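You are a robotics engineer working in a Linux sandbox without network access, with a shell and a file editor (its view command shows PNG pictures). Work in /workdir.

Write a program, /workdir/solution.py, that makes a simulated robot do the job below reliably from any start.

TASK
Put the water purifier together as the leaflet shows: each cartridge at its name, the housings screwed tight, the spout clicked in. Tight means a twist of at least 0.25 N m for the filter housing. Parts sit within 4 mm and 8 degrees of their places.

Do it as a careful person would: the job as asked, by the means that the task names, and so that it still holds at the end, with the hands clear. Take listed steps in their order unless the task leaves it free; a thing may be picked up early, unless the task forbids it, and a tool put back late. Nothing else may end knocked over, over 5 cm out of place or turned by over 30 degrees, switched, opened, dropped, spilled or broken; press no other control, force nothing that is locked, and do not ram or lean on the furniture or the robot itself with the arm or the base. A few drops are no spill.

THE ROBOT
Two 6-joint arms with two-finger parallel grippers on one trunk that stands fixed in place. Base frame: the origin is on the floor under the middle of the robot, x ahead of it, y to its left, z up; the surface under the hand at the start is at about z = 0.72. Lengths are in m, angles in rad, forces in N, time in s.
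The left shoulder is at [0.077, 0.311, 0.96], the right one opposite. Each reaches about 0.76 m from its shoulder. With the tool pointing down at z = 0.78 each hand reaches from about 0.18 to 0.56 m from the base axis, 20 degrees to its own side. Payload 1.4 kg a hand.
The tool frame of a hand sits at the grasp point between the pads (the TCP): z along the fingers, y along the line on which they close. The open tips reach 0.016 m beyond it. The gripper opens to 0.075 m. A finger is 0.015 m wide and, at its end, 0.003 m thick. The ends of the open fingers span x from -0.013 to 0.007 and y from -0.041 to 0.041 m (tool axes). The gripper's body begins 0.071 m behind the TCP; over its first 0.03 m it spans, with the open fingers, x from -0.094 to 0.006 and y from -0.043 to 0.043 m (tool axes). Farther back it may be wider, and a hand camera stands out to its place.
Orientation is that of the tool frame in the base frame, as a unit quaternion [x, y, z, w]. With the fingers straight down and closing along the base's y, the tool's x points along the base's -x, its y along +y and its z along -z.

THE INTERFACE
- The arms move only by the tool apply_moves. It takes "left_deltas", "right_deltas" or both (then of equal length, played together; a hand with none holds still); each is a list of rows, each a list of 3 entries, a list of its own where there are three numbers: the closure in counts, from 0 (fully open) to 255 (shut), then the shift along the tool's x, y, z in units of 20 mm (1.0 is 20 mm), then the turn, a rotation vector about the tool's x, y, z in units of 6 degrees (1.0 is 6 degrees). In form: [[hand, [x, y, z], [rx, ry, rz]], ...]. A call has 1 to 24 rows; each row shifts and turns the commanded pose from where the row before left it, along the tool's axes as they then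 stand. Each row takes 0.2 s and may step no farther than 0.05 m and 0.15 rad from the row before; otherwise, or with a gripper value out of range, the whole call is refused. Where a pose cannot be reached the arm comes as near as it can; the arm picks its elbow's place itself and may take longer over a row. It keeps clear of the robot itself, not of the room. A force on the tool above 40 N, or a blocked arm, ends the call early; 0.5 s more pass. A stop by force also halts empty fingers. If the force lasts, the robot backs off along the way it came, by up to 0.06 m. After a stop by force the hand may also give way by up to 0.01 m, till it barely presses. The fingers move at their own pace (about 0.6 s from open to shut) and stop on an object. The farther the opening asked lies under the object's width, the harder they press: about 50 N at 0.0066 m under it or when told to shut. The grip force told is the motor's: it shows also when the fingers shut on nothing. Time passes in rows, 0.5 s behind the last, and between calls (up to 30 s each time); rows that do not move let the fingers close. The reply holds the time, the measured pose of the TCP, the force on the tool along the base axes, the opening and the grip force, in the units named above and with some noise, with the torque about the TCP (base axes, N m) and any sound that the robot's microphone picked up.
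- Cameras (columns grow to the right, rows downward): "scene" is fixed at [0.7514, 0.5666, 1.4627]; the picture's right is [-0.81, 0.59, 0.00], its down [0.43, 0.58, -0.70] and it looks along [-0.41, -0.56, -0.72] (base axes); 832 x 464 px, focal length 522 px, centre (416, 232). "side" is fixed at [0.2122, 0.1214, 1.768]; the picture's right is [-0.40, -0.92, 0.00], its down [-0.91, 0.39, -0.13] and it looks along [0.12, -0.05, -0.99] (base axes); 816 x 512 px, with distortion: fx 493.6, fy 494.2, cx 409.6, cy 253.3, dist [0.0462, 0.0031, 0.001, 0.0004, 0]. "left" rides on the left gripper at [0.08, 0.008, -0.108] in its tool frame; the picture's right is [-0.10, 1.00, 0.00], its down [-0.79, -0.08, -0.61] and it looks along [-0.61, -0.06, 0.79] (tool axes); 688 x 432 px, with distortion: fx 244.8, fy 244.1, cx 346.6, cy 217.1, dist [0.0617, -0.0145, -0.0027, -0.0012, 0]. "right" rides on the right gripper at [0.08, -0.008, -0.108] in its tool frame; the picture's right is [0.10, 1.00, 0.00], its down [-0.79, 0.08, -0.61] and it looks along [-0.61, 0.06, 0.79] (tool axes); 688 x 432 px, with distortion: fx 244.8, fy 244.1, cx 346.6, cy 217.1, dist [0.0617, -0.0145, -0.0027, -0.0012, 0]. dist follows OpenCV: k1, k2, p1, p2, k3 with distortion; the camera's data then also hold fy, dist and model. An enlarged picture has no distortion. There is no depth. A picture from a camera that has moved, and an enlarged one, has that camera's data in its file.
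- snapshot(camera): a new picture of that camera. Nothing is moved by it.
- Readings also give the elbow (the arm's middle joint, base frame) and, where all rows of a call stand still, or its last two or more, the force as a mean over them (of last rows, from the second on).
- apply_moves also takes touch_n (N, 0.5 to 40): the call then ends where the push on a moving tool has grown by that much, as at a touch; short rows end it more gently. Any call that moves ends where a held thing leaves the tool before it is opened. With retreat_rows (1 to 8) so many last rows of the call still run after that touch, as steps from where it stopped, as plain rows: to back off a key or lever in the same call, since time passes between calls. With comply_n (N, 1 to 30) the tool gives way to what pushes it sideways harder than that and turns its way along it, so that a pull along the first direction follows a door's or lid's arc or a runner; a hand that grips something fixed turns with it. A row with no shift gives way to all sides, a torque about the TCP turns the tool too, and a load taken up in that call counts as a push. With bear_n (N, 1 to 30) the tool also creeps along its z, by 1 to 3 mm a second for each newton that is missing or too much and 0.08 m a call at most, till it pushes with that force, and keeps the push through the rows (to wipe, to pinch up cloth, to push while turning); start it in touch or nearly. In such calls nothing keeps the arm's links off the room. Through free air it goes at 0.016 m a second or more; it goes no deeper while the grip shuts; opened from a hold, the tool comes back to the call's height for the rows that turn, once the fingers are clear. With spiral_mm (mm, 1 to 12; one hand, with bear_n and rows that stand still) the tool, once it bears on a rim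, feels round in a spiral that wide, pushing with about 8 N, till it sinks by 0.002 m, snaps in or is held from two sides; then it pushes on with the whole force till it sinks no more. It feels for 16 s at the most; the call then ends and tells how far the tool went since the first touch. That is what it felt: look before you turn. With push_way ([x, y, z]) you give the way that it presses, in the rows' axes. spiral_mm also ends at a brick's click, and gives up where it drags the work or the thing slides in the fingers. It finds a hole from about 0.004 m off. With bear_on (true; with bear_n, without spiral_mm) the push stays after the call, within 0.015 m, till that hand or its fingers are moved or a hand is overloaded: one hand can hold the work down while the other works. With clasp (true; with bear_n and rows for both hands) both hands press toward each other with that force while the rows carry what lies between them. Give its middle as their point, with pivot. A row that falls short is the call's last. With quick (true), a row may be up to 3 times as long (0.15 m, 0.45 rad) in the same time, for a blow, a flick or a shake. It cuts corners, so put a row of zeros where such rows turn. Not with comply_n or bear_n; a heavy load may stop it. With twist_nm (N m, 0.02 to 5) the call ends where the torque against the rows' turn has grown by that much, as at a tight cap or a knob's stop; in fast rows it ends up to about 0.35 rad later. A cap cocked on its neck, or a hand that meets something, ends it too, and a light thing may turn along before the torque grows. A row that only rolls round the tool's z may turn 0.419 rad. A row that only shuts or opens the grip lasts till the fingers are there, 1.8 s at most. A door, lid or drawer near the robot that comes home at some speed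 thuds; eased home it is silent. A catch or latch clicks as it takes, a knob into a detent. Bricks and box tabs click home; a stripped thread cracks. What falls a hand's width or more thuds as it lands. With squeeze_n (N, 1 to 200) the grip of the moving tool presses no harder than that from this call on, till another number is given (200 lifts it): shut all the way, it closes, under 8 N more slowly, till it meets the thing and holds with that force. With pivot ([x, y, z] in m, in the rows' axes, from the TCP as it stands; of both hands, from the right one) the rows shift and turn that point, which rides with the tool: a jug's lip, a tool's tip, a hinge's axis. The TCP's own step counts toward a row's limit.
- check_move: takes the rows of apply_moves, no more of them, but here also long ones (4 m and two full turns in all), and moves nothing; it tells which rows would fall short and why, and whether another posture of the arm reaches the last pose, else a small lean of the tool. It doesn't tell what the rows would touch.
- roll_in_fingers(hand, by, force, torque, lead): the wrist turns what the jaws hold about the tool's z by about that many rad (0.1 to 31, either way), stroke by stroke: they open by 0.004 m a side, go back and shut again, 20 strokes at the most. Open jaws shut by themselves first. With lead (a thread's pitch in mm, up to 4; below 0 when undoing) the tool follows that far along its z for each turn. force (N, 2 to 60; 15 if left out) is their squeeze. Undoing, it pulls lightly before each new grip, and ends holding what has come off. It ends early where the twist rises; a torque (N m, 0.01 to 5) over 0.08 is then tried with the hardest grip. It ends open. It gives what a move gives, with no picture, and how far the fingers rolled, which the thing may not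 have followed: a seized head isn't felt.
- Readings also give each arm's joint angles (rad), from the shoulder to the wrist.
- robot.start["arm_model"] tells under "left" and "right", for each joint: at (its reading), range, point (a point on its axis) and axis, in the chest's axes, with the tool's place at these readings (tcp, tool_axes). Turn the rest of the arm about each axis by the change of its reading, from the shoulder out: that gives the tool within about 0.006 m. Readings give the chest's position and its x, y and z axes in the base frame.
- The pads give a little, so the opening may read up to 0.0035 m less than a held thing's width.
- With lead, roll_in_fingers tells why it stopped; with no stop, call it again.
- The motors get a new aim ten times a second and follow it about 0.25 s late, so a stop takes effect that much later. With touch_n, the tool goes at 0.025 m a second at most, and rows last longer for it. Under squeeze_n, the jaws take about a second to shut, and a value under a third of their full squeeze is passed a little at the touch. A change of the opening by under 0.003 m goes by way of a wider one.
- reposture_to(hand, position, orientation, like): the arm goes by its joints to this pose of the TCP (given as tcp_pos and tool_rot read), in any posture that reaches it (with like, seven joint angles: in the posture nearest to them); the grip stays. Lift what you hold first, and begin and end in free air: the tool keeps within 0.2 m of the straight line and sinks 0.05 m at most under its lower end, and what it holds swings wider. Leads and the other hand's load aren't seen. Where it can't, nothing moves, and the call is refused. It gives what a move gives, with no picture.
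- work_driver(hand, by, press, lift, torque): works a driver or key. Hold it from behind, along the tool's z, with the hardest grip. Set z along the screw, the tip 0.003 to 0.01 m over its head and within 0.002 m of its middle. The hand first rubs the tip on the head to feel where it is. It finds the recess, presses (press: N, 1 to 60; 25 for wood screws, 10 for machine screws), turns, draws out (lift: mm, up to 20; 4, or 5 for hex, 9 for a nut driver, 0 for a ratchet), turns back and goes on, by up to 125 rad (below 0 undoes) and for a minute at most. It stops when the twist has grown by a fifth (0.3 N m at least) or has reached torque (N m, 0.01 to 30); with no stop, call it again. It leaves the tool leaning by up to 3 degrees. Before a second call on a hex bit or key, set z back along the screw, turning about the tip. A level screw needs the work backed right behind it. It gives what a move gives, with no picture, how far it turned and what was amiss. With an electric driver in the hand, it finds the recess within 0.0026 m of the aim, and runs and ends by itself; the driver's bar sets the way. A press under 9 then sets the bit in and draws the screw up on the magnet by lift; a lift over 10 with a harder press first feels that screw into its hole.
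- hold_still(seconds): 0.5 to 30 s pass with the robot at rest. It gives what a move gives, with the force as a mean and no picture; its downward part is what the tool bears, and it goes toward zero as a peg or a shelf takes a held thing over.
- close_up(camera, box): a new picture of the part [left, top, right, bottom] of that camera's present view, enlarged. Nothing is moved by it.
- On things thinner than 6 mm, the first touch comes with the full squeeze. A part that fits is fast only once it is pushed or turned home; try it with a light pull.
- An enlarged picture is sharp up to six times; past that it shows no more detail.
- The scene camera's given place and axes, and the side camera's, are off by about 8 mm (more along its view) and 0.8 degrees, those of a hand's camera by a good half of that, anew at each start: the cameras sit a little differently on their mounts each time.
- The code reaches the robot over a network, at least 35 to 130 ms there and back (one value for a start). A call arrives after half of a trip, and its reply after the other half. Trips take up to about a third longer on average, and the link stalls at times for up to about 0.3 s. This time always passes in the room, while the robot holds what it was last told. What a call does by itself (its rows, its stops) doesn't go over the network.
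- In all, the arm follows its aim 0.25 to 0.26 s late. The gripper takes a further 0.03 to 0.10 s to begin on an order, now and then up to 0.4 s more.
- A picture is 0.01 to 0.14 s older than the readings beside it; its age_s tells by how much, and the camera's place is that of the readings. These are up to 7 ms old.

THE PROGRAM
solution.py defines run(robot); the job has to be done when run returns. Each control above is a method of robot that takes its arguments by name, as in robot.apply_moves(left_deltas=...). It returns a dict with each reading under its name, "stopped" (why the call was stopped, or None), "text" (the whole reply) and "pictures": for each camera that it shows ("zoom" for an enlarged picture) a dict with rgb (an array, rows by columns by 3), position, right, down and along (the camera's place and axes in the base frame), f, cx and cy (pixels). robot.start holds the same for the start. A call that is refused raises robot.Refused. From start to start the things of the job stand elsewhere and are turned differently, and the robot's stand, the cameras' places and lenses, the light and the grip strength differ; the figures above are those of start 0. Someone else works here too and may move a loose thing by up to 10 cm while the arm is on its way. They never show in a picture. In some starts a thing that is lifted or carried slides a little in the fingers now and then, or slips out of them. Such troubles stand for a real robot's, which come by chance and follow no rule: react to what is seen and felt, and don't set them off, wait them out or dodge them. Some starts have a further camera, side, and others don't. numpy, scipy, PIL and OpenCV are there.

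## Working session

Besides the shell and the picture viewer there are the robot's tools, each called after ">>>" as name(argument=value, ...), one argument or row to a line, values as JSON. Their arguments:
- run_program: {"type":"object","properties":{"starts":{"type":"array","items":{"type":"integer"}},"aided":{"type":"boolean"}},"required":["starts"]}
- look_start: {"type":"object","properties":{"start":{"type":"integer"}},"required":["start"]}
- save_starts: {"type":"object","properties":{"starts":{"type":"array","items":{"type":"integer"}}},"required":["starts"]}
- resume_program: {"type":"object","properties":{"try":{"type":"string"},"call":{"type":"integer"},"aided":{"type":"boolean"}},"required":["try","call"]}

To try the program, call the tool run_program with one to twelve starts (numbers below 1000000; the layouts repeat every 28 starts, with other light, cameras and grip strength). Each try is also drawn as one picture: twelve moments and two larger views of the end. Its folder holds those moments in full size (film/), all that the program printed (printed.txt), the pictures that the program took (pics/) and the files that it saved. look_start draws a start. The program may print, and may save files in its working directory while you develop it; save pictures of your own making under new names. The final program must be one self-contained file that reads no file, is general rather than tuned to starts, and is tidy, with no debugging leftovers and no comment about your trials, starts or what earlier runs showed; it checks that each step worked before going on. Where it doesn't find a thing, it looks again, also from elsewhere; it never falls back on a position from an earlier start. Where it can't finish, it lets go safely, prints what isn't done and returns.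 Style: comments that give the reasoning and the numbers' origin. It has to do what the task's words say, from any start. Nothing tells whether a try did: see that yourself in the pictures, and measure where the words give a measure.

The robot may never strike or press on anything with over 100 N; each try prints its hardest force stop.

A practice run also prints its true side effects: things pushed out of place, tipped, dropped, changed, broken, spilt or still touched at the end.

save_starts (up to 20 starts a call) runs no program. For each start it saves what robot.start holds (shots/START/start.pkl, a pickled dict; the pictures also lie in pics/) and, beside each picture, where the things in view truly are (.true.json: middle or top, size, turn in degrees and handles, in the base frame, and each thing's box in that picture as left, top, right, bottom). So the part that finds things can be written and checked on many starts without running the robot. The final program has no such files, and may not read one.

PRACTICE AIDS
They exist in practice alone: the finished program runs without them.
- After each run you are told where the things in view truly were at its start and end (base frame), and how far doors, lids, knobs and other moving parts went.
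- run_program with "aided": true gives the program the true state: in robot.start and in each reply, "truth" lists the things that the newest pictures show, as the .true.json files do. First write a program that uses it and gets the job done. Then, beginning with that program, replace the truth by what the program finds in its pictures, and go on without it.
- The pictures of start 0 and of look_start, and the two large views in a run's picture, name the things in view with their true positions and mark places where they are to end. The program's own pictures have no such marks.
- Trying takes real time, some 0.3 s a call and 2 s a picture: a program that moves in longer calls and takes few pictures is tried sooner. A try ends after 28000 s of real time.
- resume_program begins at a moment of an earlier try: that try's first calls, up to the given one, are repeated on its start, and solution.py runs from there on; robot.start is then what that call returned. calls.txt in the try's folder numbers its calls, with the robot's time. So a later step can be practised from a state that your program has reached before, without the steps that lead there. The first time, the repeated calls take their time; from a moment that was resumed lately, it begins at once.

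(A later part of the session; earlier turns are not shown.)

>>> run_program(
  starts=[28,29,30,31,32,33,34,36,37,38,39,41],
  aided=true,
)

```text
start 28: the program ran to its end; ended at 1430 s after 761 calls; force stops 0; side effects: none; picture: runs/031_start28/film.png
truly, at the start (base frame, m): purifier base middle [0.357, -0.06, 0.745], turned 26.0 degrees; seal ring middle [0.363, 0.251, 0.738], turned -95.0 degrees; sediment cartridge middle [0.405, 0.445, 0.77], turned -48.0 degrees; end plug middle [0.236, 0.099, 0.733], turned -8.0 degrees; seal ring middle [0.453, 0.243, 0.738], turned -95.0 degrees; carbon cartridge middle [0.482, 0.387, 0.778], turned -22.0 degrees; end plug middle [0.568, 0.024, 0.733], turned -44.0 degrees; seal ring middle [0.542, 0.235, 0.738], turned -95.0 degrees; mineral cartridge middle [0.265, 0.344, 0.77], turned -43.0 degrees; end plug middle [0.477, 0.115, 0.733], turned -111.0 degrees; filter housing middle [0.33, -0.253, 0.794], turned -94.0 degrees; filter housing middle [0.435, -0.271, 0.794], turned -74.0 degrees; filter housing middle [0.592, -0.192, 0.786], turned -177.0 degrees; purifier spout middle [0.315, -0.342, 0.834], turned -94.0 degrees; side rail middle [0.44, 0.611, 0.742], turned 0.0 degrees; side rail middle [0.44, 0.665, 0.742], turned 0.0 degrees
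truly, at the end (base frame, m): purifier base middle [0.357, -0.06, 0.745], turned 26.0 degrees; seal ring middle [0.265, -0.096, 0.752], turned -168.0 degrees; sediment cartridge middle [0.265, -0.097, 0.8], turned 162.0 degrees; end plug middle [0.266, -0.097, 0.852], turned -6.0 degrees; seal ring middle [0.416, -0.023, 0.752], turned -154.0 degrees; carbon cartridge middle [0.341, -0.059, 0.8], turned -72.0 degrees; end plug middle [0.341, -0.059, 0.852], turned -74.0 degrees; seal ring middle [0.34, -0.059, 0.752], turned -142.0 degrees; mineral cartridge middle [0.416, -0.022, 0.8], turned -169.0 degrees; end plug middle [0.416, -0.022, 0.852], turned -129.0 degrees; filter housing middle [0.265, -0.096, 0.821], turned -94.0 degrees; filter housing middle [0.416, -0.022, 0.821], turned -4.0 degrees; filter housing middle [0.341, -0.059, 0.821], turned -159.0 degrees; purifier spout middle [0.464, -0.001, 0.853], turned 26.0 degrees; housing board middle [0.417, -0.299, 0.736], turned -94.0 degrees; cartridge board middle [0.458, 0.307, 0.731], turned -95.0 degrees
The purifier is put together.
time 1429.6 calls 762 761 wall 2607 robot 2224 cpu 161

start 29: the program ran to its end; ended at 1638 s after 821 calls; force stops 0; side effects: none; picture: runs/031_start29/film.png
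truly, at the start (base frame, m): purifier base middle [0.313, -0.122, 0.745], turned 1.0 degrees; seal ring middle [0.282, 0.12, 0.738], turned -94.0 degrees; sediment cartridge middle [0.398, 0.22, 0.778], turned -99.0 degrees; end plug middle [0.257, -0.016, 0.733], turned 59.0 degrees; seal ring middle [0.372, 0.113, 0.738], turned -94.0 degrees; carbon cartridge middle [0.505, 0.259, 0.778], turned 142.0 degrees; end plug middle [0.535, -0.03, 0.733], turned -144.0 degrees; seal ring middle [0.462, 0.107, 0.738], turned -94.0 degrees; mineral cartridge middle [0.316, 0.35, 0.737], turned -1.0 degrees; end plug middle [0.466, 0.028, 0.733], turned -45.0 degrees; filter housing middle [0.401, -0.262, 0.786], turned 102.0 degrees; filter housing middle [0.45, -0.362, 0.794], turned -76.0 degrees; filter housing middle [0.68, -0.405, 0.746], turned 102.0 degrees; purifier spout middle [0.36, -0.492, 0.834], turned -82.0 degrees; side rail middle [0.39, 0.511, 0.742], turned 0.0 degrees; side rail middle [0.39, 0.565, 0.742], turned 0.0 degrees
truly, at the end (base frame, m): purifier base middle [0.313, -0.122, 0.745], turned 1.0 degrees; seal ring middle [0.215, -0.115, 0.752], turned -179.0 degrees; sediment cartridge middle [0.215, -0.116, 0.8], turned -118.0 degrees; end plug middle [0.299, -0.115, 0.852], turned 51.0 degrees; seal ring middle [0.382, -0.113, 0.752], turned -112.0 degrees; carbon cartridge middle [0.299, -0.115, 0.8], turned 81.0 degrees; end plug middle [0.215, -0.116, 0.852], turned -150.0 degrees; seal ring middle [0.299, -0.115, 0.752], turned -140.0 degrees; mineral cartridge middle [0.382, -0.113, 0.8], turned -121.0 degrees; end plug middle [0.382, -0.113, 0.852], turned -56.0 degrees; filter housing middle [0.299, -0.114, 0.821], turned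 116.0 degrees; filter housing middle [0.383, -0.113, 0.821], turned -35.0 degrees; filter housing middle [0.215, -0.116, 0.821], turned 137.0 degrees; purifier spout middle [0.433, -0.113, 0.853], turned -2.0 degrees; side rail middle [0.39, 0.511, 0.742], turned 0.0 degrees; side rail middle [0.39, 0.565, 0.742], turned 0.0 degrees
Mishap: the housing is not where it was.
Mishap: the housing is not where it was.
The purifier is put together.
time 1638.4 calls 822 821 wall 2919 robot 2422 cpu 262

start 30: the program ran to its end; ended at 1973 s after 1118 calls; force stops 0; side effects: wf spout is still touched; picture: runs/031_start30/film.png
truly, at the start (base frame, m): purifier base middle [0.397, 0.007, 0.745], turned 171.0 degrees; seal ring middle [0.416, 0.167, 0.738], turned -87.0 degrees; sediment cartridge middle [0.431, 0.314, 0.778], turned 100.0 degrees; end plug middle [0.616, 0.066, 0.733], turned -156.0 degrees; seal ring middle [0.506, 0.172, 0.738], turned -87.0 degrees; carbon cartridge middle [0.53, 0.41, 0.737], turned 89.0 degrees; end plug middle [0.585, -0.037, 0.733], turned 176.0 degrees; seal ring middle [0.596, 0.177, 0.738], turned -87.0 degrees; mineral cartridge middle [0.316, 0.308, 0.77], turned -180.0 degrees; end plug middle [0.357, 0.25, 0.733], turned -67.0 degrees; filter housing middle [0.353, -0.241, 0.786], turned -175.0 degrees; filter housing middle [0.456, -0.163, 0.786], turned 38.0 degrees; filter housing middle [0.612, -0.398, 0.794], turned 23.0 degrees; purifier spout middle [0.387, -0.46, 0.834], turned -106.0 degrees; cartridge board middle [0.503, 0.236, 0.731], turned -87.0 degrees; housing board middle [0.495, -0.439, 0.736], turned -106.0 degrees
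truly, at the end (base frame, m): purifier base middle [0.397, 0.007, 0.745], turned 171.0 degrees; seal ring middle [0.492, -0.015, 0.752], turned -108.0 degrees; sediment cartridge middle [0.492, -0.016, 0.8], turned 27.0 degrees; end plug middle [0.409, -0.003, 0.852], turned -176.0 degrees; seal ring middle [0.409, -0.003, 0.752], turned -108.0 degrees; carbon cartridge middle [0.409, -0.003, 0.8], turned -52.0 degrees; end plug middle [0.326, 0.01, 0.852], turned -147.0 degrees; seal ring middle [0.327, 0.009, 0.752], turned -119.0 degrees; mineral cartridge middle [0.326, 0.01, 0.8], turned 129.0 degrees; end plug middle [0.492, -0.016, 0.852], turned -94.0 degrees; filter housing middle [0.409, -0.003, 0.821], turned -176.0 degrees; filter housing middle [0.492, -0.016, 0.821], turned 62.0 degrees; filter housing middle [0.326, 0.01, 0.821], turned 60.0 degrees; purifier spout middle [0.139, 0.028, 0.798], turned -106.0 degrees; side rail middle [0.49, 0.511, 0.742], turned 0.0 degrees; housing board middle [0.495, -0.44, 0.736], turned -106.0 degrees
Mishap: the spout does not click in.
Mishap: the spout does not click in.
Mishap: the spout does not go in.
Mishap: the spout does not click in.
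Mishap: the spout does not click in.
Not done: click the spout in, arch to the front.
time 1972.6 calls 1119 1118 wall 3441 robot 2913 cpu 303

start 31: the program ran to its end; ended at 1082 s after 553 calls; force stops 1, the hardest at 40 N; side effects: none; picture: runs/031_start31/film.png
truly, at the start (base frame, m): purifier base middle [0.469, 0.001, 0.745], turned 171.0 degrees; seal ring middle [0.38, 0.242, 0.738], turned -91.0 degrees; sediment cartridge middle [0.472, 0.366, 0.778], turned -91.0 degrees; end plug middle [0.323, 0.126, 0.733], turned -11.0 degrees; seal ring middle [0.47, 0.24, 0.738], turned -91.0 degrees; carbon cartridge middle [0.55, 0.399, 0.778], turned -26.0 degrees; end plug middle [0.58, 0.154, 0.733], turned 16.0 degrees; seal ring middle [0.56, 0.239, 0.738], turned -91.0 degrees; mineral cartridge middle [0.448, 0.46, 0.77], turned 74.0 degrees; end plug middle [0.319, 0.284, 0.733], turned 157.0 degrees; filter housing middle [0.41, -0.155, 0.786], turned 44.0 degrees; filter housing middle [0.52, -0.356, 0.794], turned 72.0 degrees; filter housing middle [0.593, -0.129, 0.747], turned -61.0 degrees; purifier spout middle [0.36, -0.351, 0.834], turned -103.0 degrees; tea packet middle [0.48, -0.59, 0.731], turned -82.0 degrees; cartridge board middle [0.471, 0.304, 0.731], turned -91.0 degrees
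truly, at the end (base frame, m): purifier base middle [0.469, 0.001, 0.745], turned 171.0 degrees; seal ring middle [0.399, 0.004, 0.752], turned -123.0 degrees; sediment cartridge middle [0.565, -0.021, 0.8], turned -144.0 degrees; end plug middle [0.481, -0.009, 0.852], turned -44.0 degrees; seal ring middle [0.565, -0.022, 0.752], turned -116.0 degrees; carbon cartridge middle [0.481, -0.009, 0.8], turned -56.0 degrees; end plug middle [0.531, -0.123, 0.732], turned -137.0 degrees; seal ring middle [0.482, -0.009, 0.752], turned -113.0 degrees; mineral cartridge middle [0.398, 0.004, 0.8], turned 28.0 degrees; end plug middle [0.398, 0.004, 0.852], turned 133.0 degrees; filter housing middle [0.343, -0.107, 0.786], turned 70.0 degrees; filter housing middle [0.52, -0.356, 0.794], turned 72.0 degrees; filter housing middle [0.594, -0.131, 0.746], turned -61.0 degrees; purifier spout middle [0.36, -0.351, 0.834], turned -103.0 degrees; housing board middle [0.467, -0.324, 0.736], turned -103.0 degrees; cartridge board middle [0.471, 0.304, 0.731], turned -91.0 degrees
Mishap: stopped in row 3 (right hand): the force on the tool passed its limit at 40 N (the readings are from after the stop); the commanded pose is now the measured one.
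Mishap: an end plug has come off its cartridge.
Mishap: no hand can take the end plug to its place.
Mishap: no hand can take the end plug to its place.
Mishap: no hand can take the end plug to its place.
Mishap: no hand can take the end plug to its place.
Mishap: no hand can take the end plug to its place.
Not done: fit the end plug at neck 1; fit the housing at neck 1; tighten the housing at neck 1; fit the housing at neck 2; tighten the housing at neck 2; fit the housing at neck 3; tighten the housing at neck 3; click the spout in, arch to the front.
time 1082.1 calls 554 553 wall 1910 robot 1339 cpu 315

start 32: the program ran to its end; ended at 1486 s after 737 calls; force stops 0; side effects: none; picture: runs/031_start32/film.png
truly, at the start (base frame, m): purifier base middle [0.45, -0.127, 0.745], turned -91.0 degrees; seal ring middle [0.343, 0.083, 0.738], turned -90.0 degrees; sediment cartridge middle [0.428, 0.186, 0.778], turned -70.0 degrees; end plug middle [0.354, 0.293, 0.733], turned -92.0 degrees; seal ring middle [0.433, 0.082, 0.738], turned -90.0 degrees; carbon cartridge middle [0.499, 0.303, 0.77], turned -178.0 degrees; end plug middle [0.57, -0.051, 0.733], turned 9.0 degrees; seal ring middle [0.523, 0.082, 0.738], turned -90.0 degrees; mineral cartridge middle [0.278, 0.261, 0.77], turned -99.0 degrees; end plug middle [0.537, 0.263, 0.733], turned -176.0 degrees; filter housing middle [0.278, -0.313, 0.786], turned -33.0 degrees; filter housing middle [0.344, -0.315, 0.747], turned -165.0 degrees; filter housing middle [0.583, -0.222, 0.786], turned -41.0 degrees; purifier spout middle [0.285, -0.545, 0.834], turned -78.0 degrees; cartridge board middle [0.434, 0.146, 0.731], turned -90.0 degrees; side rail middle [0.44,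 0.461, 0.742], turned 0.0 degrees
truly, at the end (base frame, m): purifier base middle [0.45, -0.127, 0.745], turned -91.0 degrees; seal ring middle [0.46, -0.029, 0.752], turned -124.0 degrees; sediment cartridge middle [0.46, -0.029, 0.8], turned -101.0 degrees; end plug middle [0.456, -0.197, 0.852], turned 112.0 degrees; seal ring middle [0.459, -0.113, 0.752], turned -97.0 degrees; carbon cartridge middle [0.459, -0.113, 0.8], turned 132.0 degrees; end plug middle [0.459, -0.029, 0.852], turned -32.0 degrees; seal ring middle [0.457, -0.197, 0.752], turned -125.0 degrees; mineral cartridge middle [0.457, -0.197, 0.8], turned 178.0 degrees; end plug middle [0.459, -0.113, 0.852], turned 63.0 degrees; filter housing middle [0.458, -0.113, 0.821], turned 83.0 degrees; filter housing middle [0.457, -0.197, 0.821], turned 68.0 degrees; filter housing middle [0.46, -0.029, 0.821], turned -35.0 degrees; purifier spout middle [0.454, -0.248, 0.853], turned -92.0 degrees; housing board middle [0.37, -0.476, 0.736], turned -78.0 degrees; side rail middle [0.44, 0.461, 0.742], turned 0.0 degrees
Mishap: the end plug is not where it was.
The purifier is put together.
time 1485.7 calls 738 737 wall 2667 robot 2192 cpu 221

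start 33: the program ran to its end; ended at 1673 s after 841 calls; force stops 0; side effects: none; picture: runs/031_start33/film.png
truly, at the start (base frame, m): purifier base middle [0.414, 0.045, 0.745], turned 143.0 degrees; seal ring middle [0.385, 0.256, 0.738], turned -90.0 degrees; sediment cartridge middle [0.512, 0.471, 0.77], turned -132.0 degrees; end plug middle [0.294, 0.228, 0.733], turned 30.0 degrees; seal ring middle [0.475, 0.256, 0.738], turned -90.0 degrees; carbon cartridge middle [0.648, 0.392, 0.77], turned 80.0 degrees; end plug middle [0.319, 0.379, 0.733], turned -89.0 degrees; seal ring middle [0.565, 0.256, 0.738], turned -90.0 degrees; mineral cartridge middle [0.382, 0.448, 0.77], turned 28.0 degrees; end plug middle [0.599, 0.097, 0.733], turned 68.0 degrees; filter housing middle [0.358, -0.156, 0.786], turned 76.0 degrees; filter housing middle [0.449, -0.321, 0.794], turned 160.0 degrees; filter housing middle [0.559, -0.155, 0.786], turned 36.0 degrees; purifier spout middle [0.364, -0.35, 0.834], turned -106.0 degrees; cartridge board middle [0.475, 0.32, 0.731], turned -90.0 degrees; housing board middle [0.472, -0.329, 0.736], turned -106.0 degrees
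truly, at the end (base frame, m): purifier base middle [0.414, 0.045, 0.745], turned 143.0 degrees; seal ring middle [0.421, 0.03, 0.752], turned -111.0 degrees; sediment cartridge middle [0.487, -0.02, 0.8], turned 150.0 degrees; end plug middle [0.42, 0.031, 0.852], turned 41.0 degrees; seal ring middle [0.488, -0.021, 0.752], turned -124.0 degrees; carbon cartridge middle [0.42, 0.03, 0.8], turned 35.0 degrees; end plug middle [0.353, 0.081, 0.852], turned -69.0 degrees; seal ring middle [0.354, 0.081, 0.752], turned -120.0 degrees; mineral cartridge middle [0.353, 0.081, 0.8], turned -43.0 degrees; end plug middle [0.487, -0.02, 0.852], turned 53.0 degrees; filter housing middle [0.42, 0.03, 0.821], turned 81.0 degrees; filter housing middle [0.353, 0.081, 0.821], turned -140.0 degrees; filter housing middle [0.487, -0.021, 0.821], turned 37.0 degrees; purifier spout middle [0.313, 0.114, 0.853], turned 143.0 degrees; housing board middle [0.472, -0.329, 0.736], turned -106.0 degrees; cartridge board middle [0.475, 0.32, 0.731], turned -90.0 degrees
Mishap: the end plug is not where it was.
Mishap: the housing is not to be seen.
The purifier is put together.
time 1672.8 calls 842 841 wall 2889 robot 2406 cpu 232

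start 34: the program ran to its end; ended at 1489 s after 799 calls; force stops 0; side effects: none; picture: runs/031_start34/film.png
truly, at the start (base frame, m): purifier base middle [0.467, 0.068, 0.745], turned -90.0 degrees; seal ring middle [0.377, 0.275, 0.738], turned -89.0 degrees; sediment cartridge middle [0.452, 0.495, 0.77], turned 42.0 degrees; end plug middle [0.247, 0.293, 0.733], turned 101.0 degrees; seal ring middle [0.467, 0.277, 0.738], turned -89.0 degrees; carbon cartridge middle [0.548, 0.506, 0.77], turned 141.0 degrees; end plug middle [0.579, 0.157, 0.733], turned -110.0 degrees; seal ring middle [0.557, 0.279, 0.738], turned -89.0 degrees; mineral cartridge middle [0.269, 0.425, 0.77], turned -68.0 degrees; end plug middle [0.304, 0.516, 0.733], turned -122.0 degrees; filter housing middle [0.244, -0.18, 0.786], turned 117.0 degrees; filter housing middle [0.338, -0.118, 0.786], turned 17.0 degrees; filter housing middle [0.463, -0.28, 0.794], turned 176.0 degrees; purifier spout middle [0.381, -0.333, 0.834], turned -88.0 degrees; cartridge board middle [0.466, 0.341, 0.731], turned -89.0 degrees; housing board middle [0.477, -0.281, 0.736], turned -88.0 degrees
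truly, at the end (base frame, m): purifier base middle [0.469, 0.067, 0.745], turned -90.0 degrees; seal ring middle [0.478, 0.081, 0.752], turned -104.0 degrees; sediment cartridge middle [0.477, 0.165, 0.8], turned -3.0 degrees; end plug middle [0.477, 0.165, 0.852], turned 22.0 degrees; seal ring middle [0.478, -0.003, 0.752], turned -114.0 degrees; carbon cartridge middle [0.477, 0.081, 0.8], turned 57.0 degrees; end plug middle [0.477, 0.081, 0.852], turned -83.0 degrees; seal ring middle [0.477, 0.165, 0.752], turned -101.0 degrees; mineral cartridge middle [0.477, -0.003, 0.8], turned -172.0 degrees; end plug middle [0.339, -0.032, 0.733], turned 158.0 degrees; filter housing middle [0.477, 0.081, 0.821], turned -178.0 degrees; filter housing middle [0.477, -0.003, 0.821], turned 41.0 degrees; filter housing middle [0.477, 0.165, 0.821], turned -146.0 degrees; purifier spout middle [0.476, -0.054, 0.853], turned -90.0 degrees; tea packet middle [0.43, -0.54, 0.731], turned -82.0 degrees; cartridge board middle [0.466, 0.341, 0.731], turned -89.0 degrees
The purifier is put together.
time 1488.7 calls 800 799 wall 2664 robot 2238 cpu 182

start 36: the program ran to its end; ended at 1543 s after 765 calls; force stops 0; side effects: none; picture: runs/031_start36/film.png
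truly, at the start (base frame, m): purifier base middle [0.406, 0.089, 0.745], turned -84.0 degrees; seal ring middle [0.321, 0.305, 0.738], turned -91.0 degrees; sediment cartridge middle [0.375, 0.503, 0.77], turned 87.0 degrees; end plug middle [0.283, 0.034, 0.733], turned -169.0 degrees; seal ring middle [0.411, 0.304, 0.738], turned -91.0 degrees; carbon cartridge middle [0.388, 0.403, 0.778], turned 56.0 degrees; end plug middle [0.59, 0.073, 0.733], turned 121.0 degrees; seal ring middle [0.501, 0.303, 0.738], turned -91.0 degrees; mineral cartridge middle [0.328, 0.409, 0.778], turned 8.0 degrees; end plug middle [0.483, 0.526, 0.733], turned -83.0 degrees; filter housing middle [0.342, -0.249, 0.794], turned -171.0 degrees; filter housing middle [0.484, -0.125, 0.747], turned 176.0 degrees; filter housing middle [0.546, -0.107, 0.747], turned -8.0 degrees; purifier spout middle [0.348, -0.322, 0.834], turned -95.0 degrees; cartridge board middle [0.411, 0.368, 0.731], turned -91.0 degrees; housing board middle [0.45, -0.281, 0.736], turned -95.0 degrees
truly, at the end (base frame, m): purifier base middle [0.405, 0.089, 0.745], turned -85.0 degrees; seal ring middle [0.404, 0.187, 0.752], turned -103.0 degrees; sediment cartridge middle [0.404, 0.187, 0.8], turned 11.0 degrees; end plug middle [0.42, 0.02, 0.852], turned -138.0 degrees; seal ring middle [0.42, 0.019, 0.752], turned -126.0 degrees; carbon cartridge middle [0.412, 0.104, 0.8], turned -7.0 degrees; end plug middle [0.404, 0.187, 0.852], turned 135.0 degrees; seal ring middle [0.412, 0.104, 0.752], turned -115.0 degrees; mineral cartridge middle [0.42, 0.02, 0.8], turned -9.0 degrees; end plug middle [0.412, 0.103, 0.852], turned -127.0 degrees; filter housing middle [0.42, 0.02, 0.821], turned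 -174.0 degrees; filter housing middle [0.412, 0.103, 0.821], turned -4.0 degrees; filter housing middle [0.404, 0.187, 0.821], turned -141.0 degrees; purifier spout middle [0.423, -0.032, 0.853], turned -86.0 degrees; cartridge board middle [0.411, 0.368, 0.731], turned -91.0 degrees; tea packet middle [0.43, -0.54, 0.731], turned -82.0 degrees
Mishap: the end plug is not where it was.
Mishap: the housing is not where it was.
The purifier is put together.
time 1542.6 calls 766 765 wall 2792 robot 2265 cpu 266

start 37: the program ran to its end; ended at 1864 s after 971 calls; force stops 0; side effects: none; picture: runs/031_start37/film.png
truly, at the start (base frame, m): purifier base middle [0.483, -0.071, 0.745], turned 172.0 degrees; seal ring middle [0.355, 0.153, 0.738], turned -87.0 degrees; sediment cartridge middle [0.506, 0.295, 0.778], turned 153.0 degrees; end plug middle [0.374, 0.373, 0.733], turned 153.0 degrees; seal ring middle [0.445, 0.158, 0.738], turned -87.0 degrees; carbon cartridge middle [0.569, 0.319, 0.778], turned -67.0 degrees; end plug middle [0.395, 0.074, 0.733], turned -7.0 degrees; seal ring middle [0.535, 0.164, 0.738], turned -87.0 degrees; mineral cartridge middle [0.434, 0.313, 0.778], turned 81.0 degrees; end plug middle [0.572, 0.38, 0.733], turned -94.0 degrees; filter housing middle [0.28, -0.319, 0.786], turned 173.0 degrees; filter housing middle [0.505, -0.407, 0.794], turned -54.0 degrees; filter housing middle [0.56, -0.308, 0.794], turned 101.0 degrees; purifier spout middle [0.424, -0.471, 0.834], turned -71.0 degrees; cartridge board middle [0.441, 0.222, 0.731], turned -87.0 degrees; housing board middle [0.501, -0.392, 0.736], turned -71.0 degrees
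truly, at the end (base frame, m): purifier base middle [0.483, -0.072, 0.745], turned 172.0 degrees; seal ring middle [0.579, -0.094, 0.752], turned -126.0 degrees; sediment cartridge middle [0.579, -0.094, 0.8], turned 127.0 degrees; end plug middle [0.413, -0.07, 0.852], turned 94.0 degrees; seal ring middle [0.496, -0.082, 0.752], turned -61.0 degrees; carbon cartridge middle [0.496, -0.082, 0.8], turned -153.0 degrees; end plug middle [0.579, -0.094, 0.852], turned -32.0 degrees; seal ring middle [0.412, -0.069, 0.752], turned -120.0 degrees; mineral cartridge middle [0.413, -0.07, 0.8], turned 54.0 degrees; end plug middle [0.496, -0.082, 0.852], turned -145.0 degrees; filter housing middle [0.413, -0.07, 0.821], turned -114.0 degrees; filter housing middle [0.496, -0.082, 0.821], turned -43.0 degrees; filter housing middle [0.579, -0.094, 0.821], turned 95.0 degrees; purifier spout middle [0.361, -0.061, 0.853], turned 172.0 degrees; housing board middle [0.501, -0.392, 0.736], turned -71.0 degrees; side rail middle [0.49, 0.511, 0.742], turned 0.0 degrees
Mishap: the carbon cartridge is not where it was.
The purifier is put together.
time 1863.9 calls 972 971 wall 3160 robot 2604 cpu 279

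start 38: the program ran to its end; ended at 1276 s after 665 calls; force stops 0; side effects: none; picture: runs/031_start38/film.png
truly, at the start (base frame, m): purifier base middle [0.379, 0.083, 0.745], turned -34.0 degrees; seal ring middle [0.335, 0.306, 0.738], turned -90.0 degrees; sediment cartridge middle [0.451, 0.455, 0.778], turned -132.0 degrees; end plug middle [0.568, 0.381, 0.733], turned -98.0 degrees; seal ring middle [0.425, 0.306, 0.738], turned -90.0 degrees; carbon cartridge middle [0.513, 0.514, 0.77], turned 88.0 degrees; end plug middle [0.237, 0.25, 0.733], turned 53.0 degrees; seal ring middle [0.515, 0.306, 0.738], turned -90.0 degrees; mineral cartridge middle [0.221, 0.421, 0.737], turned 85.0 degrees; end plug middle [0.605, 0.319, 0.733], turned -3.0 degrees; filter housing middle [0.276, -0.076, 0.746], turned -179.0 degrees; filter housing middle [0.414, -0.292, 0.794], turned 18.0 degrees; filter housing middle [0.57, -0.13, 0.746], turned -5.0 degrees; purifier spout middle [0.273, -0.305, 0.834], turned -102.0 degrees; housing board middle [0.379, -0.275, 0.736], turned -101.0 degrees; post cap middle [0.305, 0.782, 0.737], turned -90.0 degrees
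truly, at the end (base frame, m): purifier base middle [0.379, 0.083, 0.745], turned -34.0 degrees; seal ring middle [0.302, 0.144, 0.752], turned -127.0 degrees; sediment cartridge middle [0.302, 0.145, 0.8], turned 147.0 degrees; end plug middle [0.441, 0.051, 0.852], turned -140.0 degrees; seal ring middle [0.372, 0.098, 0.752], turned -115.0 degrees; carbon cartridge middle [0.371, 0.098, 0.8], turned 34.0 degrees; end plug middle [0.371, 0.098, 0.852], turned 141.0 degrees; seal ring middle [0.442, 0.051, 0.752], turned -129.0 degrees; mineral cartridge middle [0.441, 0.051, 0.8], turned -6.0 degrees; end plug middle [0.652, 0.276, 0.732], turned 9.0 degrees; filter housing middle [0.276, -0.076, 0.746], turned -179.0 degrees; filter housing middle [0.414, -0.292, 0.794], turned 18.0 degrees; filter housing middle [0.57, -0.13, 0.746], turned -5.0 degrees; purifier spout middle [0.273, -0.305, 0.834], turned -102.0 degrees; cartridge board middle [0.425, 0.37, 0.731], turned -90.0 degrees; housing board middle [0.379, -0.275, 0.736], turned -101.0 degrees
Mishap: the mineral cartridge is not where it was.
Mishap: the end plug is not where it was.
Mishap: the end plug does not come to rest over its place.
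Mishap: no hand can take the end plug to its place.
Mishap: no hand can take the end plug to its place.
Mishap: no hand can take the end plug to its place.
Mishap: no hand can take the end plug to its place.
Mishap: no hand can take the end plug to its place.
CAP
time 1275.4 calls 666 665 wall 2202 robot 1510 cpu 409

start 39: the program ran to its end; ended at 1424 s after 720 calls; force stops 0; side effects: none; picture: runs/031_start39/film.png
truly, at the start (base frame, m): purifier base middle [0.417, -0.14, 0.745], turned -103.0 degrees; seal ring middle [0.273, 0.086, 0.738], turned -87.0 degrees; sediment cartridge middle [0.541, 0.323, 0.77], turned 155.0 degrees; end plug middle [0.266, -0.121, 0.733], turned -67.0 degrees; seal ring middle [0.363, 0.09, 0.738], turned -87.0 degrees; carbon cartridge middle [0.59, 0.189, 0.77], turned 169.0 degrees; end plug middle [0.199, -0.031, 0.733], turned -62.0 degrees; seal ring middle [0.453, 0.095, 0.738], turned -87.0 degrees; mineral cartridge middle [0.31, 0.3, 0.77], turned -85.0 degrees; end plug middle [0.211, 0.111, 0.733], turned -1.0 degrees; filter housing middle [0.216, -0.289, 0.786], turned -97.0 degrees; filter housing middle [0.371, -0.383, 0.794], turned -26.0 degrees; filter housing middle [0.396, -0.477, 0.794], turned 39.0 degrees; purifier spout middle [0.273, -0.497, 0.834], turned -92.0 degrees; cartridge board middle [0.36, 0.154, 0.731], turned -87.0 degrees; housing board middle [0.373, -0.45, 0.736], turned -92.0 degrees
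truly, at the end (base frame, m): purifier base middle [0.414, -0.137, 0.745], turned -105.0 degrees; seal ring middle [0.425, -0.126, 0.752], turned -144.0 degrees; sediment cartridge middle [0.446, -0.045, 0.8], turned 109.0 degrees; end plug middle [0.445, -0.045, 0.852], turned -104.0 degrees; seal ring middle [0.446, -0.045, 0.752], turned -114.0 degrees; carbon cartridge middle [0.425, -0.125, 0.8], turned 154.0 degrees; end plug middle [0.404, -0.207, 0.852], turned -56.0 degrees; seal ring middle [0.404, -0.207, 0.752], turned -100.0 degrees; mineral cartridge middle [0.404, -0.207, 0.8], turned 140.0 degrees; end plug middle [0.425, -0.126, 0.852], turned 32.0 degrees; filter housing middle [0.404, -0.207, 0.821], turned 36.0 degrees; filter housing middle [0.425, -0.126, 0.821], turned 37.0 degrees; filter housing middle [0.446, -0.045, 0.821], turned 114.0 degrees; purifier spout middle [0.389, -0.257, 0.853], turned -105.0 degrees; housing board middle [0.373, -0.45, 0.736], turned -92.0 degrees; side rail middle [0.39, 0.461, 0.742], turned 0.0 degrees
Mishap: a pose was out of reach.
Mishap: the end plug is not where it was.
The purifier is put together.
time 1423.6 calls 721 720 wall 2573 robot 2153 cpu 174

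start 41: the program ran to its end; ended at 842 s after 447 calls; force stops 0; side effects: none; picture: runs/031_start41/film.png
truly, at the start (base frame, m): purifier base middle [0.394, -0.017, 0.745], turned 93.0 degrees; seal ring middle [0.279, 0.197, 0.738], turned -88.0 degrees; sediment cartridge middle [0.333, 0.354, 0.778], turned 8.0 degrees; end plug middle [0.538, 0.235, 0.733], turned 153.0 degrees; seal ring middle [0.369, 0.2, 0.738], turned -88.0 degrees; carbon cartridge middle [0.456, 0.418, 0.77], turned 53.0 degrees; end plug middle [0.192, 0.008, 0.733], turned 159.0 degrees; seal ring middle [0.459, 0.204, 0.738], turned -88.0 degrees; mineral cartridge middle [0.232, 0.296, 0.778], turned -118.0 degrees; end plug middle [0.219, 0.098, 0.733], turned -70.0 degrees; filter housing middle [0.238, -0.227, 0.786], turned -12.0 degrees; filter housing middle [0.382, -0.39, 0.794], turned 157.0 degrees; filter housing middle [0.316, -0.222, 0.746], turned 22.0 degrees; purifier spout middle [0.27, -0.452, 0.834], turned -74.0 degrees; housing board middle [0.35, -0.377, 0.736], turned -74.0 degrees; cartridge board middle [0.366, 0.264, 0.731], turned -88.0 degrees
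truly, at the end (base frame, m): purifier base middle [0.394, -0.016, 0.745], turned 93.0 degrees; seal ring middle [0.39, -0.115, 0.752], turned -55.0 degrees; sediment cartridge middle [0.39, -0.115, 0.8], turned -109.0 degrees; end plug middle [0.386, -0.031, 0.852], turned 115.0 degrees; seal ring middle [0.383, 0.053, 0.752], turned -119.0 degrees; carbon cartridge middle [0.386, -0.031, 0.8], turned 2.0 degrees; end plug middle [0.191, 0.009, 0.733], turned 161.0 degrees; seal ring middle [0.386, -0.031, 0.752], turned -123.0 degrees; mineral cartridge middle [0.382, 0.053, 0.8], turned -110.0 degrees; end plug middle [0.383, 0.054, 0.852], turned -123.0 degrees; filter housing middle [0.238, -0.227, 0.786], turned -12.0 degrees; filter housing middle [0.382, -0.39, 0.794], turned 157.0 degrees; filter housing middle [0.316, -0.222, 0.746], turned 22.0 degrees; purifier spout middle [0.27, -0.452, 0.834], turned -74.0 degrees; housing board middle [0.35, -0.377, 0.736], turned -74.0 degrees; side rail middle [0.39, 0.561, 0.742], turned 0.0 degrees
Mishap: a pose was out of reach.
Mishap: stopped in row 8 (right hand): the arm was blocked (forearm on something outside); the commanded pose is now the measured one.
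Mishap: a pose was out of reach.
Mishap: a pose was out of reach.
Mishap: a pose was out of reach.
Mishap: stopped in row 8 (right hand): the arm was blocked (forearm on something outside); the commanded pose is now the measured one.
Mishap: a pose was out of reach.
Not done: fit the end plug at neck 1; fit the housing at neck 2; tighten the housing at neck 2; fit the housing at neck 3; tighten the housing at neck 3; fit the housing at neck 1; tighten the housing at neck 1; click the spout in, arch to the front.
time 842.5 calls 448 447 wall 1588 robot 1117 cpu 223
```

```bash
cd /workdir; cp -r src src_bak_031; wc -l src/*.py; ls runs | grep 031; for s in 30 31 34 38 41; do echo "=== $s"; grep -n "TROUBLE\|=====" runs/031_start$s/notes.txt | cut -c1-200; done
```

```text
   122 src/00_head.py
   289 src/10_arm.py
   388 src/20_shapes.py
   200 src/30_view.py
   166 src/40_map.py
   178 src/50_find.py
    99 src/60_room.py
    98 src/70_parts.py
   176 src/80_eyes.py
   104 src/82_hands.py
   208 src/84_survey.py
   158 src/86_plan.py
   191 src/87_carry.py
   234 src/88_fit.py
   134 src/89_turn.py
    89 src/90_job.py
  2834 total
031_start28
031_start29
031_start30
031_start31
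031_start32
031_start33
031_start34
031_start36
031_start37
031_start38
031_start39
031_start41
=== 30
1:0 ===== find the parts 0
208:52 ===== fit the seal ring at neck 1 138.2
245:96 ===== fit the seal ring at neck 2 197.6
281:130 ===== fit the seal ring at neck 3 240.9
317:165 ===== fit the sediment cartridge at neck 1 285.2
347:196 ===== fit the carbon cartridge at neck 2 330.6
377:225 ===== fit the mineral cartridge at neck 3 382.9
407:254 ===== fit the end plug at neck 1 426.3
448:289 ===== fit the end plug at neck 2 474.2
496:329 ===== fit the end plug at neck 3 525.5
538:362 ===== fit the housing at neck 1 575.4
575:390 ===== tighten the housing at neck 1 634.2
643:475 ===== fit the housing at neck 2 832.1
685:511 ===== tighten the housing at neck 2 902
751:585 ===== fit the housing at neck 3 1100
797:618 ===== tighten the housing at neck 3 1170
853:685 ===== click the spout in, arch to the front 1359
885:712 ===== click the spout in, arch to the front 1412
951:777 TROUBLE the spout does not click in
953:777 ===== click the spout in, arch to the front 1511
1090:923 TROUBLE the spout does not click in
1092:923 ===== click the spout in, arch to the front 1690
1265:1071 TROUBLE the spout does not go in
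1267:1071 ===== click the spout in, arch to the front 1890
1288:1092 TROUBLE the spout does not click in
1290:1092 ===== click the spout in, arch to the front 1926
1311:1112 TROUBLE the spout does not click in
=== 31
1:0 ===== find the parts 0
169:28 ===== fit the seal ring at neck 1 87.5
206:64 ===== fit the seal ring at neck 2 134.8
237:91 ===== fit the seal ring at neck 3 170.4
278:133 ===== fit the sediment cartridge at neck 1 219.5
303:161 ===== fit the carbon cartridge at neck 2 259.7
333:189 ===== fit the mineral cartridge at neck 3 299.4
363:218 ===== fit the end plug at neck 1 341.8
404:247 ===== fit the end plug at neck 2 382.9
442:281 ===== fit the end plug at neck 3 431.7
495:322 ===== fit the housing at neck 1 484.6
550:366 TROUBLE stopped in row 3 (right hand): the force on the tool passed its limit at 40 N (the readings are from after the stop); the commanded pose is now the measured one
552:366 ===== fit the housing at neck 1 576
574:384 TROUBLE an end plug has come off its cartridge
576:384 ===== fit the end plug at neck 1 627.9
684:408 TROUBLE no hand can take the end plug to its place
686:408 ===== fit the end plug at neck 1 684.4
855:439 TROUBLE no hand can take the end plug to its place
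857:439 ===== fit the end plug at neck 1 767.9
968:464 TROUBLE no hand can take the end plug to its place
970:464 ===== fit the end plug at neck 1 831.9
1100:489 TROUBLE no hand can take the end plug to its place
1102:489 ===== fit the end plug at neck 1 898.9
1424:552 TROUBLE no hand can take the end plug to its place
=== 34
1:0 ===== find the parts 0
155:23 ===== fit the seal ring at neck 3 78.3
187:66 ===== fit the seal ring at neck 2 134.3
218:88 ===== fit the seal ring at neck 1 164.4
249:120 ===== fit the mineral cartridge at neck 3 202.9
279:153 ===== fit the carbon cartridge at neck 2 249.7
309:179 ===== fit the sediment cartridge at neck 1 289.1
339:209 ===== fit the end plug at neck 3 331.8
386:255 ===== fit the end plug at neck 2 391.3
428:283 ===== fit the end plug at neck 1 428.5
528:361 ===== fit the housing at neck 3 527.3
610:436 ===== tighten the housing at neck 3 668.5
679:518 ===== fit the housing at neck 2 860.6
721:558 ===== tighten the housing at neck 2 936.9
782:634 ===== fit the housing at neck 1 1125
839:689 ===== tighten the housing at neck 1 1247
894:758 ===== click the spout in, arch to the front 1421
=== 38
1:0 ===== find the parts 0
150:23 ===== fit the seal ring at neck 3 75.3
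182:59 ===== fit the seal ring at neck 2 124.1
269:117 ===== fit the seal ring at neck 1 205
300:145 ===== fit the mineral cartridge at neck 3 240.4
304:148 TROUBLE the mineral cartridge is not where it was
306:148 ===== fit the mineral cartridge at neck 3 254.8
506:208 ===== fit the carbon cartridge at neck 2 385.7
536:242 ===== fit the sediment cartridge at neck 1 431.2
566:268 ===== fit the end plug at neck 3 469.3
608:311 ===== fit the end plug at neck 2 523.9
619:314 TROUBLE the end plug is not where it was
621:314 ===== fit the end plug at neck 2 530.5
851:391 TROUBLE the end plug does not come to rest over its place
853:391 ===== fit the end plug at neck 2 677.6
1215:517 ===== fit the end plug at neck 1 924.4
1216:517 TROUBLE no hand can take the end plug to its place
1218:517 ===== fit the end plug at neck 1 924.4
1219:517 TROUBLE no hand can take the end plug to its place
1221:517 ===== fit the end plug at neck 1 924.4
1541:595 TROUBLE no hand can take the end plug to its place
1543:595 ===== fit the end plug at neck 1 1111
1657:619 TROUBLE no hand can take the end plug to its place
1659:619 ===== fit the end plug at neck 1 1174
1822:665 TROUBLE no hand can take the end plug to its place
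1824:665 ===== fit the end plug at neck 1 1275
=== 41
1:0 ===== find the parts 0
163:23 ===== fit the seal ring at neck 2 81.6
195:63 ===== fit the seal ring at neck 3 134.9
226:90 ===== fit the seal ring at neck 1 170.4
262:126 ===== fit the carbon cartridge at neck 2 214.8
287:152 ===== fit the mineral cartridge at neck 3 255.5
312:176 ===== fit the sediment cartridge at neck 1 290
342:214 ===== fit the end plug at neck 2 342.2
384:255 ===== fit the end plug at neck 3 402.6
397:264 TROUBLE a pose was out of reach
399:264 ===== fit the end plug at neck 3 423.1
445:303 ===== fit the end plug at neck 1 472.6
466:328 TROUBLE stopped in row 8 (right hand): the arm was blocked (forearm on something outside); the commanded pose is now the measured one
468:328 ===== fit the end plug at neck 1 533.5
485:341 TROUBLE a pose was out of reach
487:341 ===== fit the end plug at neck 1 570.2
573:365 TROUBLE a pose was out of reach
575:365 ===== fit the end plug at neck 1 632.9
666:390 TROUBLE a pose was out of reach
668:390 ===== fit the end plug at neck 1 693.3
765:422 TROUBLE stopped in row 8 (right hand): the arm was blocked (forearm on something outside); the commanded pose is now the measured one
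767:422 ===== fit the end plug at neck 1 772.9
862:446 TROUBLE a pose was out of reach
```

```bash
cd /workdir; cat src/90_job.py
```

```text
# ---------------------------------------------------------------- the job

class Job(Turner):
    def to_do(self):
        """The leaflet's steps that are left; within each, the neck that is hardest to reach comes first."""
        def reach(neck):
            return min(length(carry(self.base.mark.pose, [*BASE.necks[neck], 0]) - shoulder(side)) for side in SIDE.values())

        necks = sorted(range(3), key=reach, reverse=True) if self.base.mark else range(3)
        steps = [] if self.bare is not None else [("find the parts", self.survey)]
        for height, put in ((RING_SEAT, self.put_ring), (CARTRIDGE_SEAT, self.put_cartridge),
                            (PLUG_SEAT, self.put_plug), (THREAD_START, self.put_housing)):
            for neck in necks:
                # The labels read sediment, carbon, mineral, towards the socket.
                parts = {RING_SEAT: self.rings, CARTRIDGE_SEAT: self.cartridges[neck:neck + 1],
                         PLUG_SEAT: self.plugs, THREAD_START: self.housings}[height]
                seat = upright(*BASE.necks[neck], height)
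                fitted = self.fitted_at(parts, seat)
                if not fitted:
                    steps.append((f"fit the {parts[0].name} at neck {neck + 1}", self.install, parts, seat, put))
                if parts is self.housings and not (fitted and fitted.tight):
                    steps.append((f"tighten the housing at neck {neck + 1}", self.tighten, seat))
        if not self.spout_is_in():
            steps.append(("click the spout in, arch to the front", self.put_spout, upright(*BASE.socket, SPOUT_SEAT)))
        return steps

    def free_hands(self):
        """Set down what the hands still hold, and open them. The spout cannot stand, so it is kept."""
        for arm in self.arms:
            part = self.held_by(arm)
            if part and not self.grips(arm, part):
                self.unhand(part)
            elif part:
                self.lift(arm, part)
                if part is not self.spout:
                    plan = self.plan([part])
                    self.set_down(arm, part, plan.place, plan.put)
            if not self.held_by(arm) and arm.closure == 255:
                arm.relax()
                arm.set_opening(arm.opening + 0.013)

    def attempt(self, mishaps, step, *arguments):
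        """Do a step; after mishaps, first free the hands and take stock if need be. Returns whether it worked."""
        try:
            if mishaps and self.bare is not None:
                self.free_hands()
                if (self.missing() or mishaps > 1) and not self.spout.holder:
                    self.survey()
            step(*arguments)
        except Trouble as trouble:
            print(f"Mishap: {trouble}.")
            note("TROUBLE", str(trouble))
            self.shunned += self.tried
            return False
        self.tried, self.shunned = [], []
        return True

    def put_spout_back(self):
        arm, part = self.spout.holder, self.spout
        if arm:
            self.travel(arm, part.origin @ pose(at=Z * LIFT) @ inverse(part.in_hand))
            self.push(arm, part, part.origin, 0.001)
            self.let_go(arm, part, part.origin)

    def leave(self):
        for step in (self.free_hands, self.put_spout_back, *(functools.partial(self.park, arm) for arm in self.arms)):
            try:
                step()
            except Trouble as trouble:
                print(f"While clearing away: {trouble}.")

    def work(self):
        tries, mishaps = collections.Counter(), 0
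        while self.to_do():
            name, *step = self.to_do()[0]
            tries[name] += 1
            if tries[name] > 6:
                break
            note("=====", name, self.link.readings["time_s"])
            mishaps = 0 if self.attempt(mishaps, *step) else mishaps + 1
        self.leave()
        left = "; ".join(step[0] for step in self.to_do())
        print(f"Not done: {left}." if left else "The purifier is put together.")


def run(robot):
    Job(Link(robot)).work()
```

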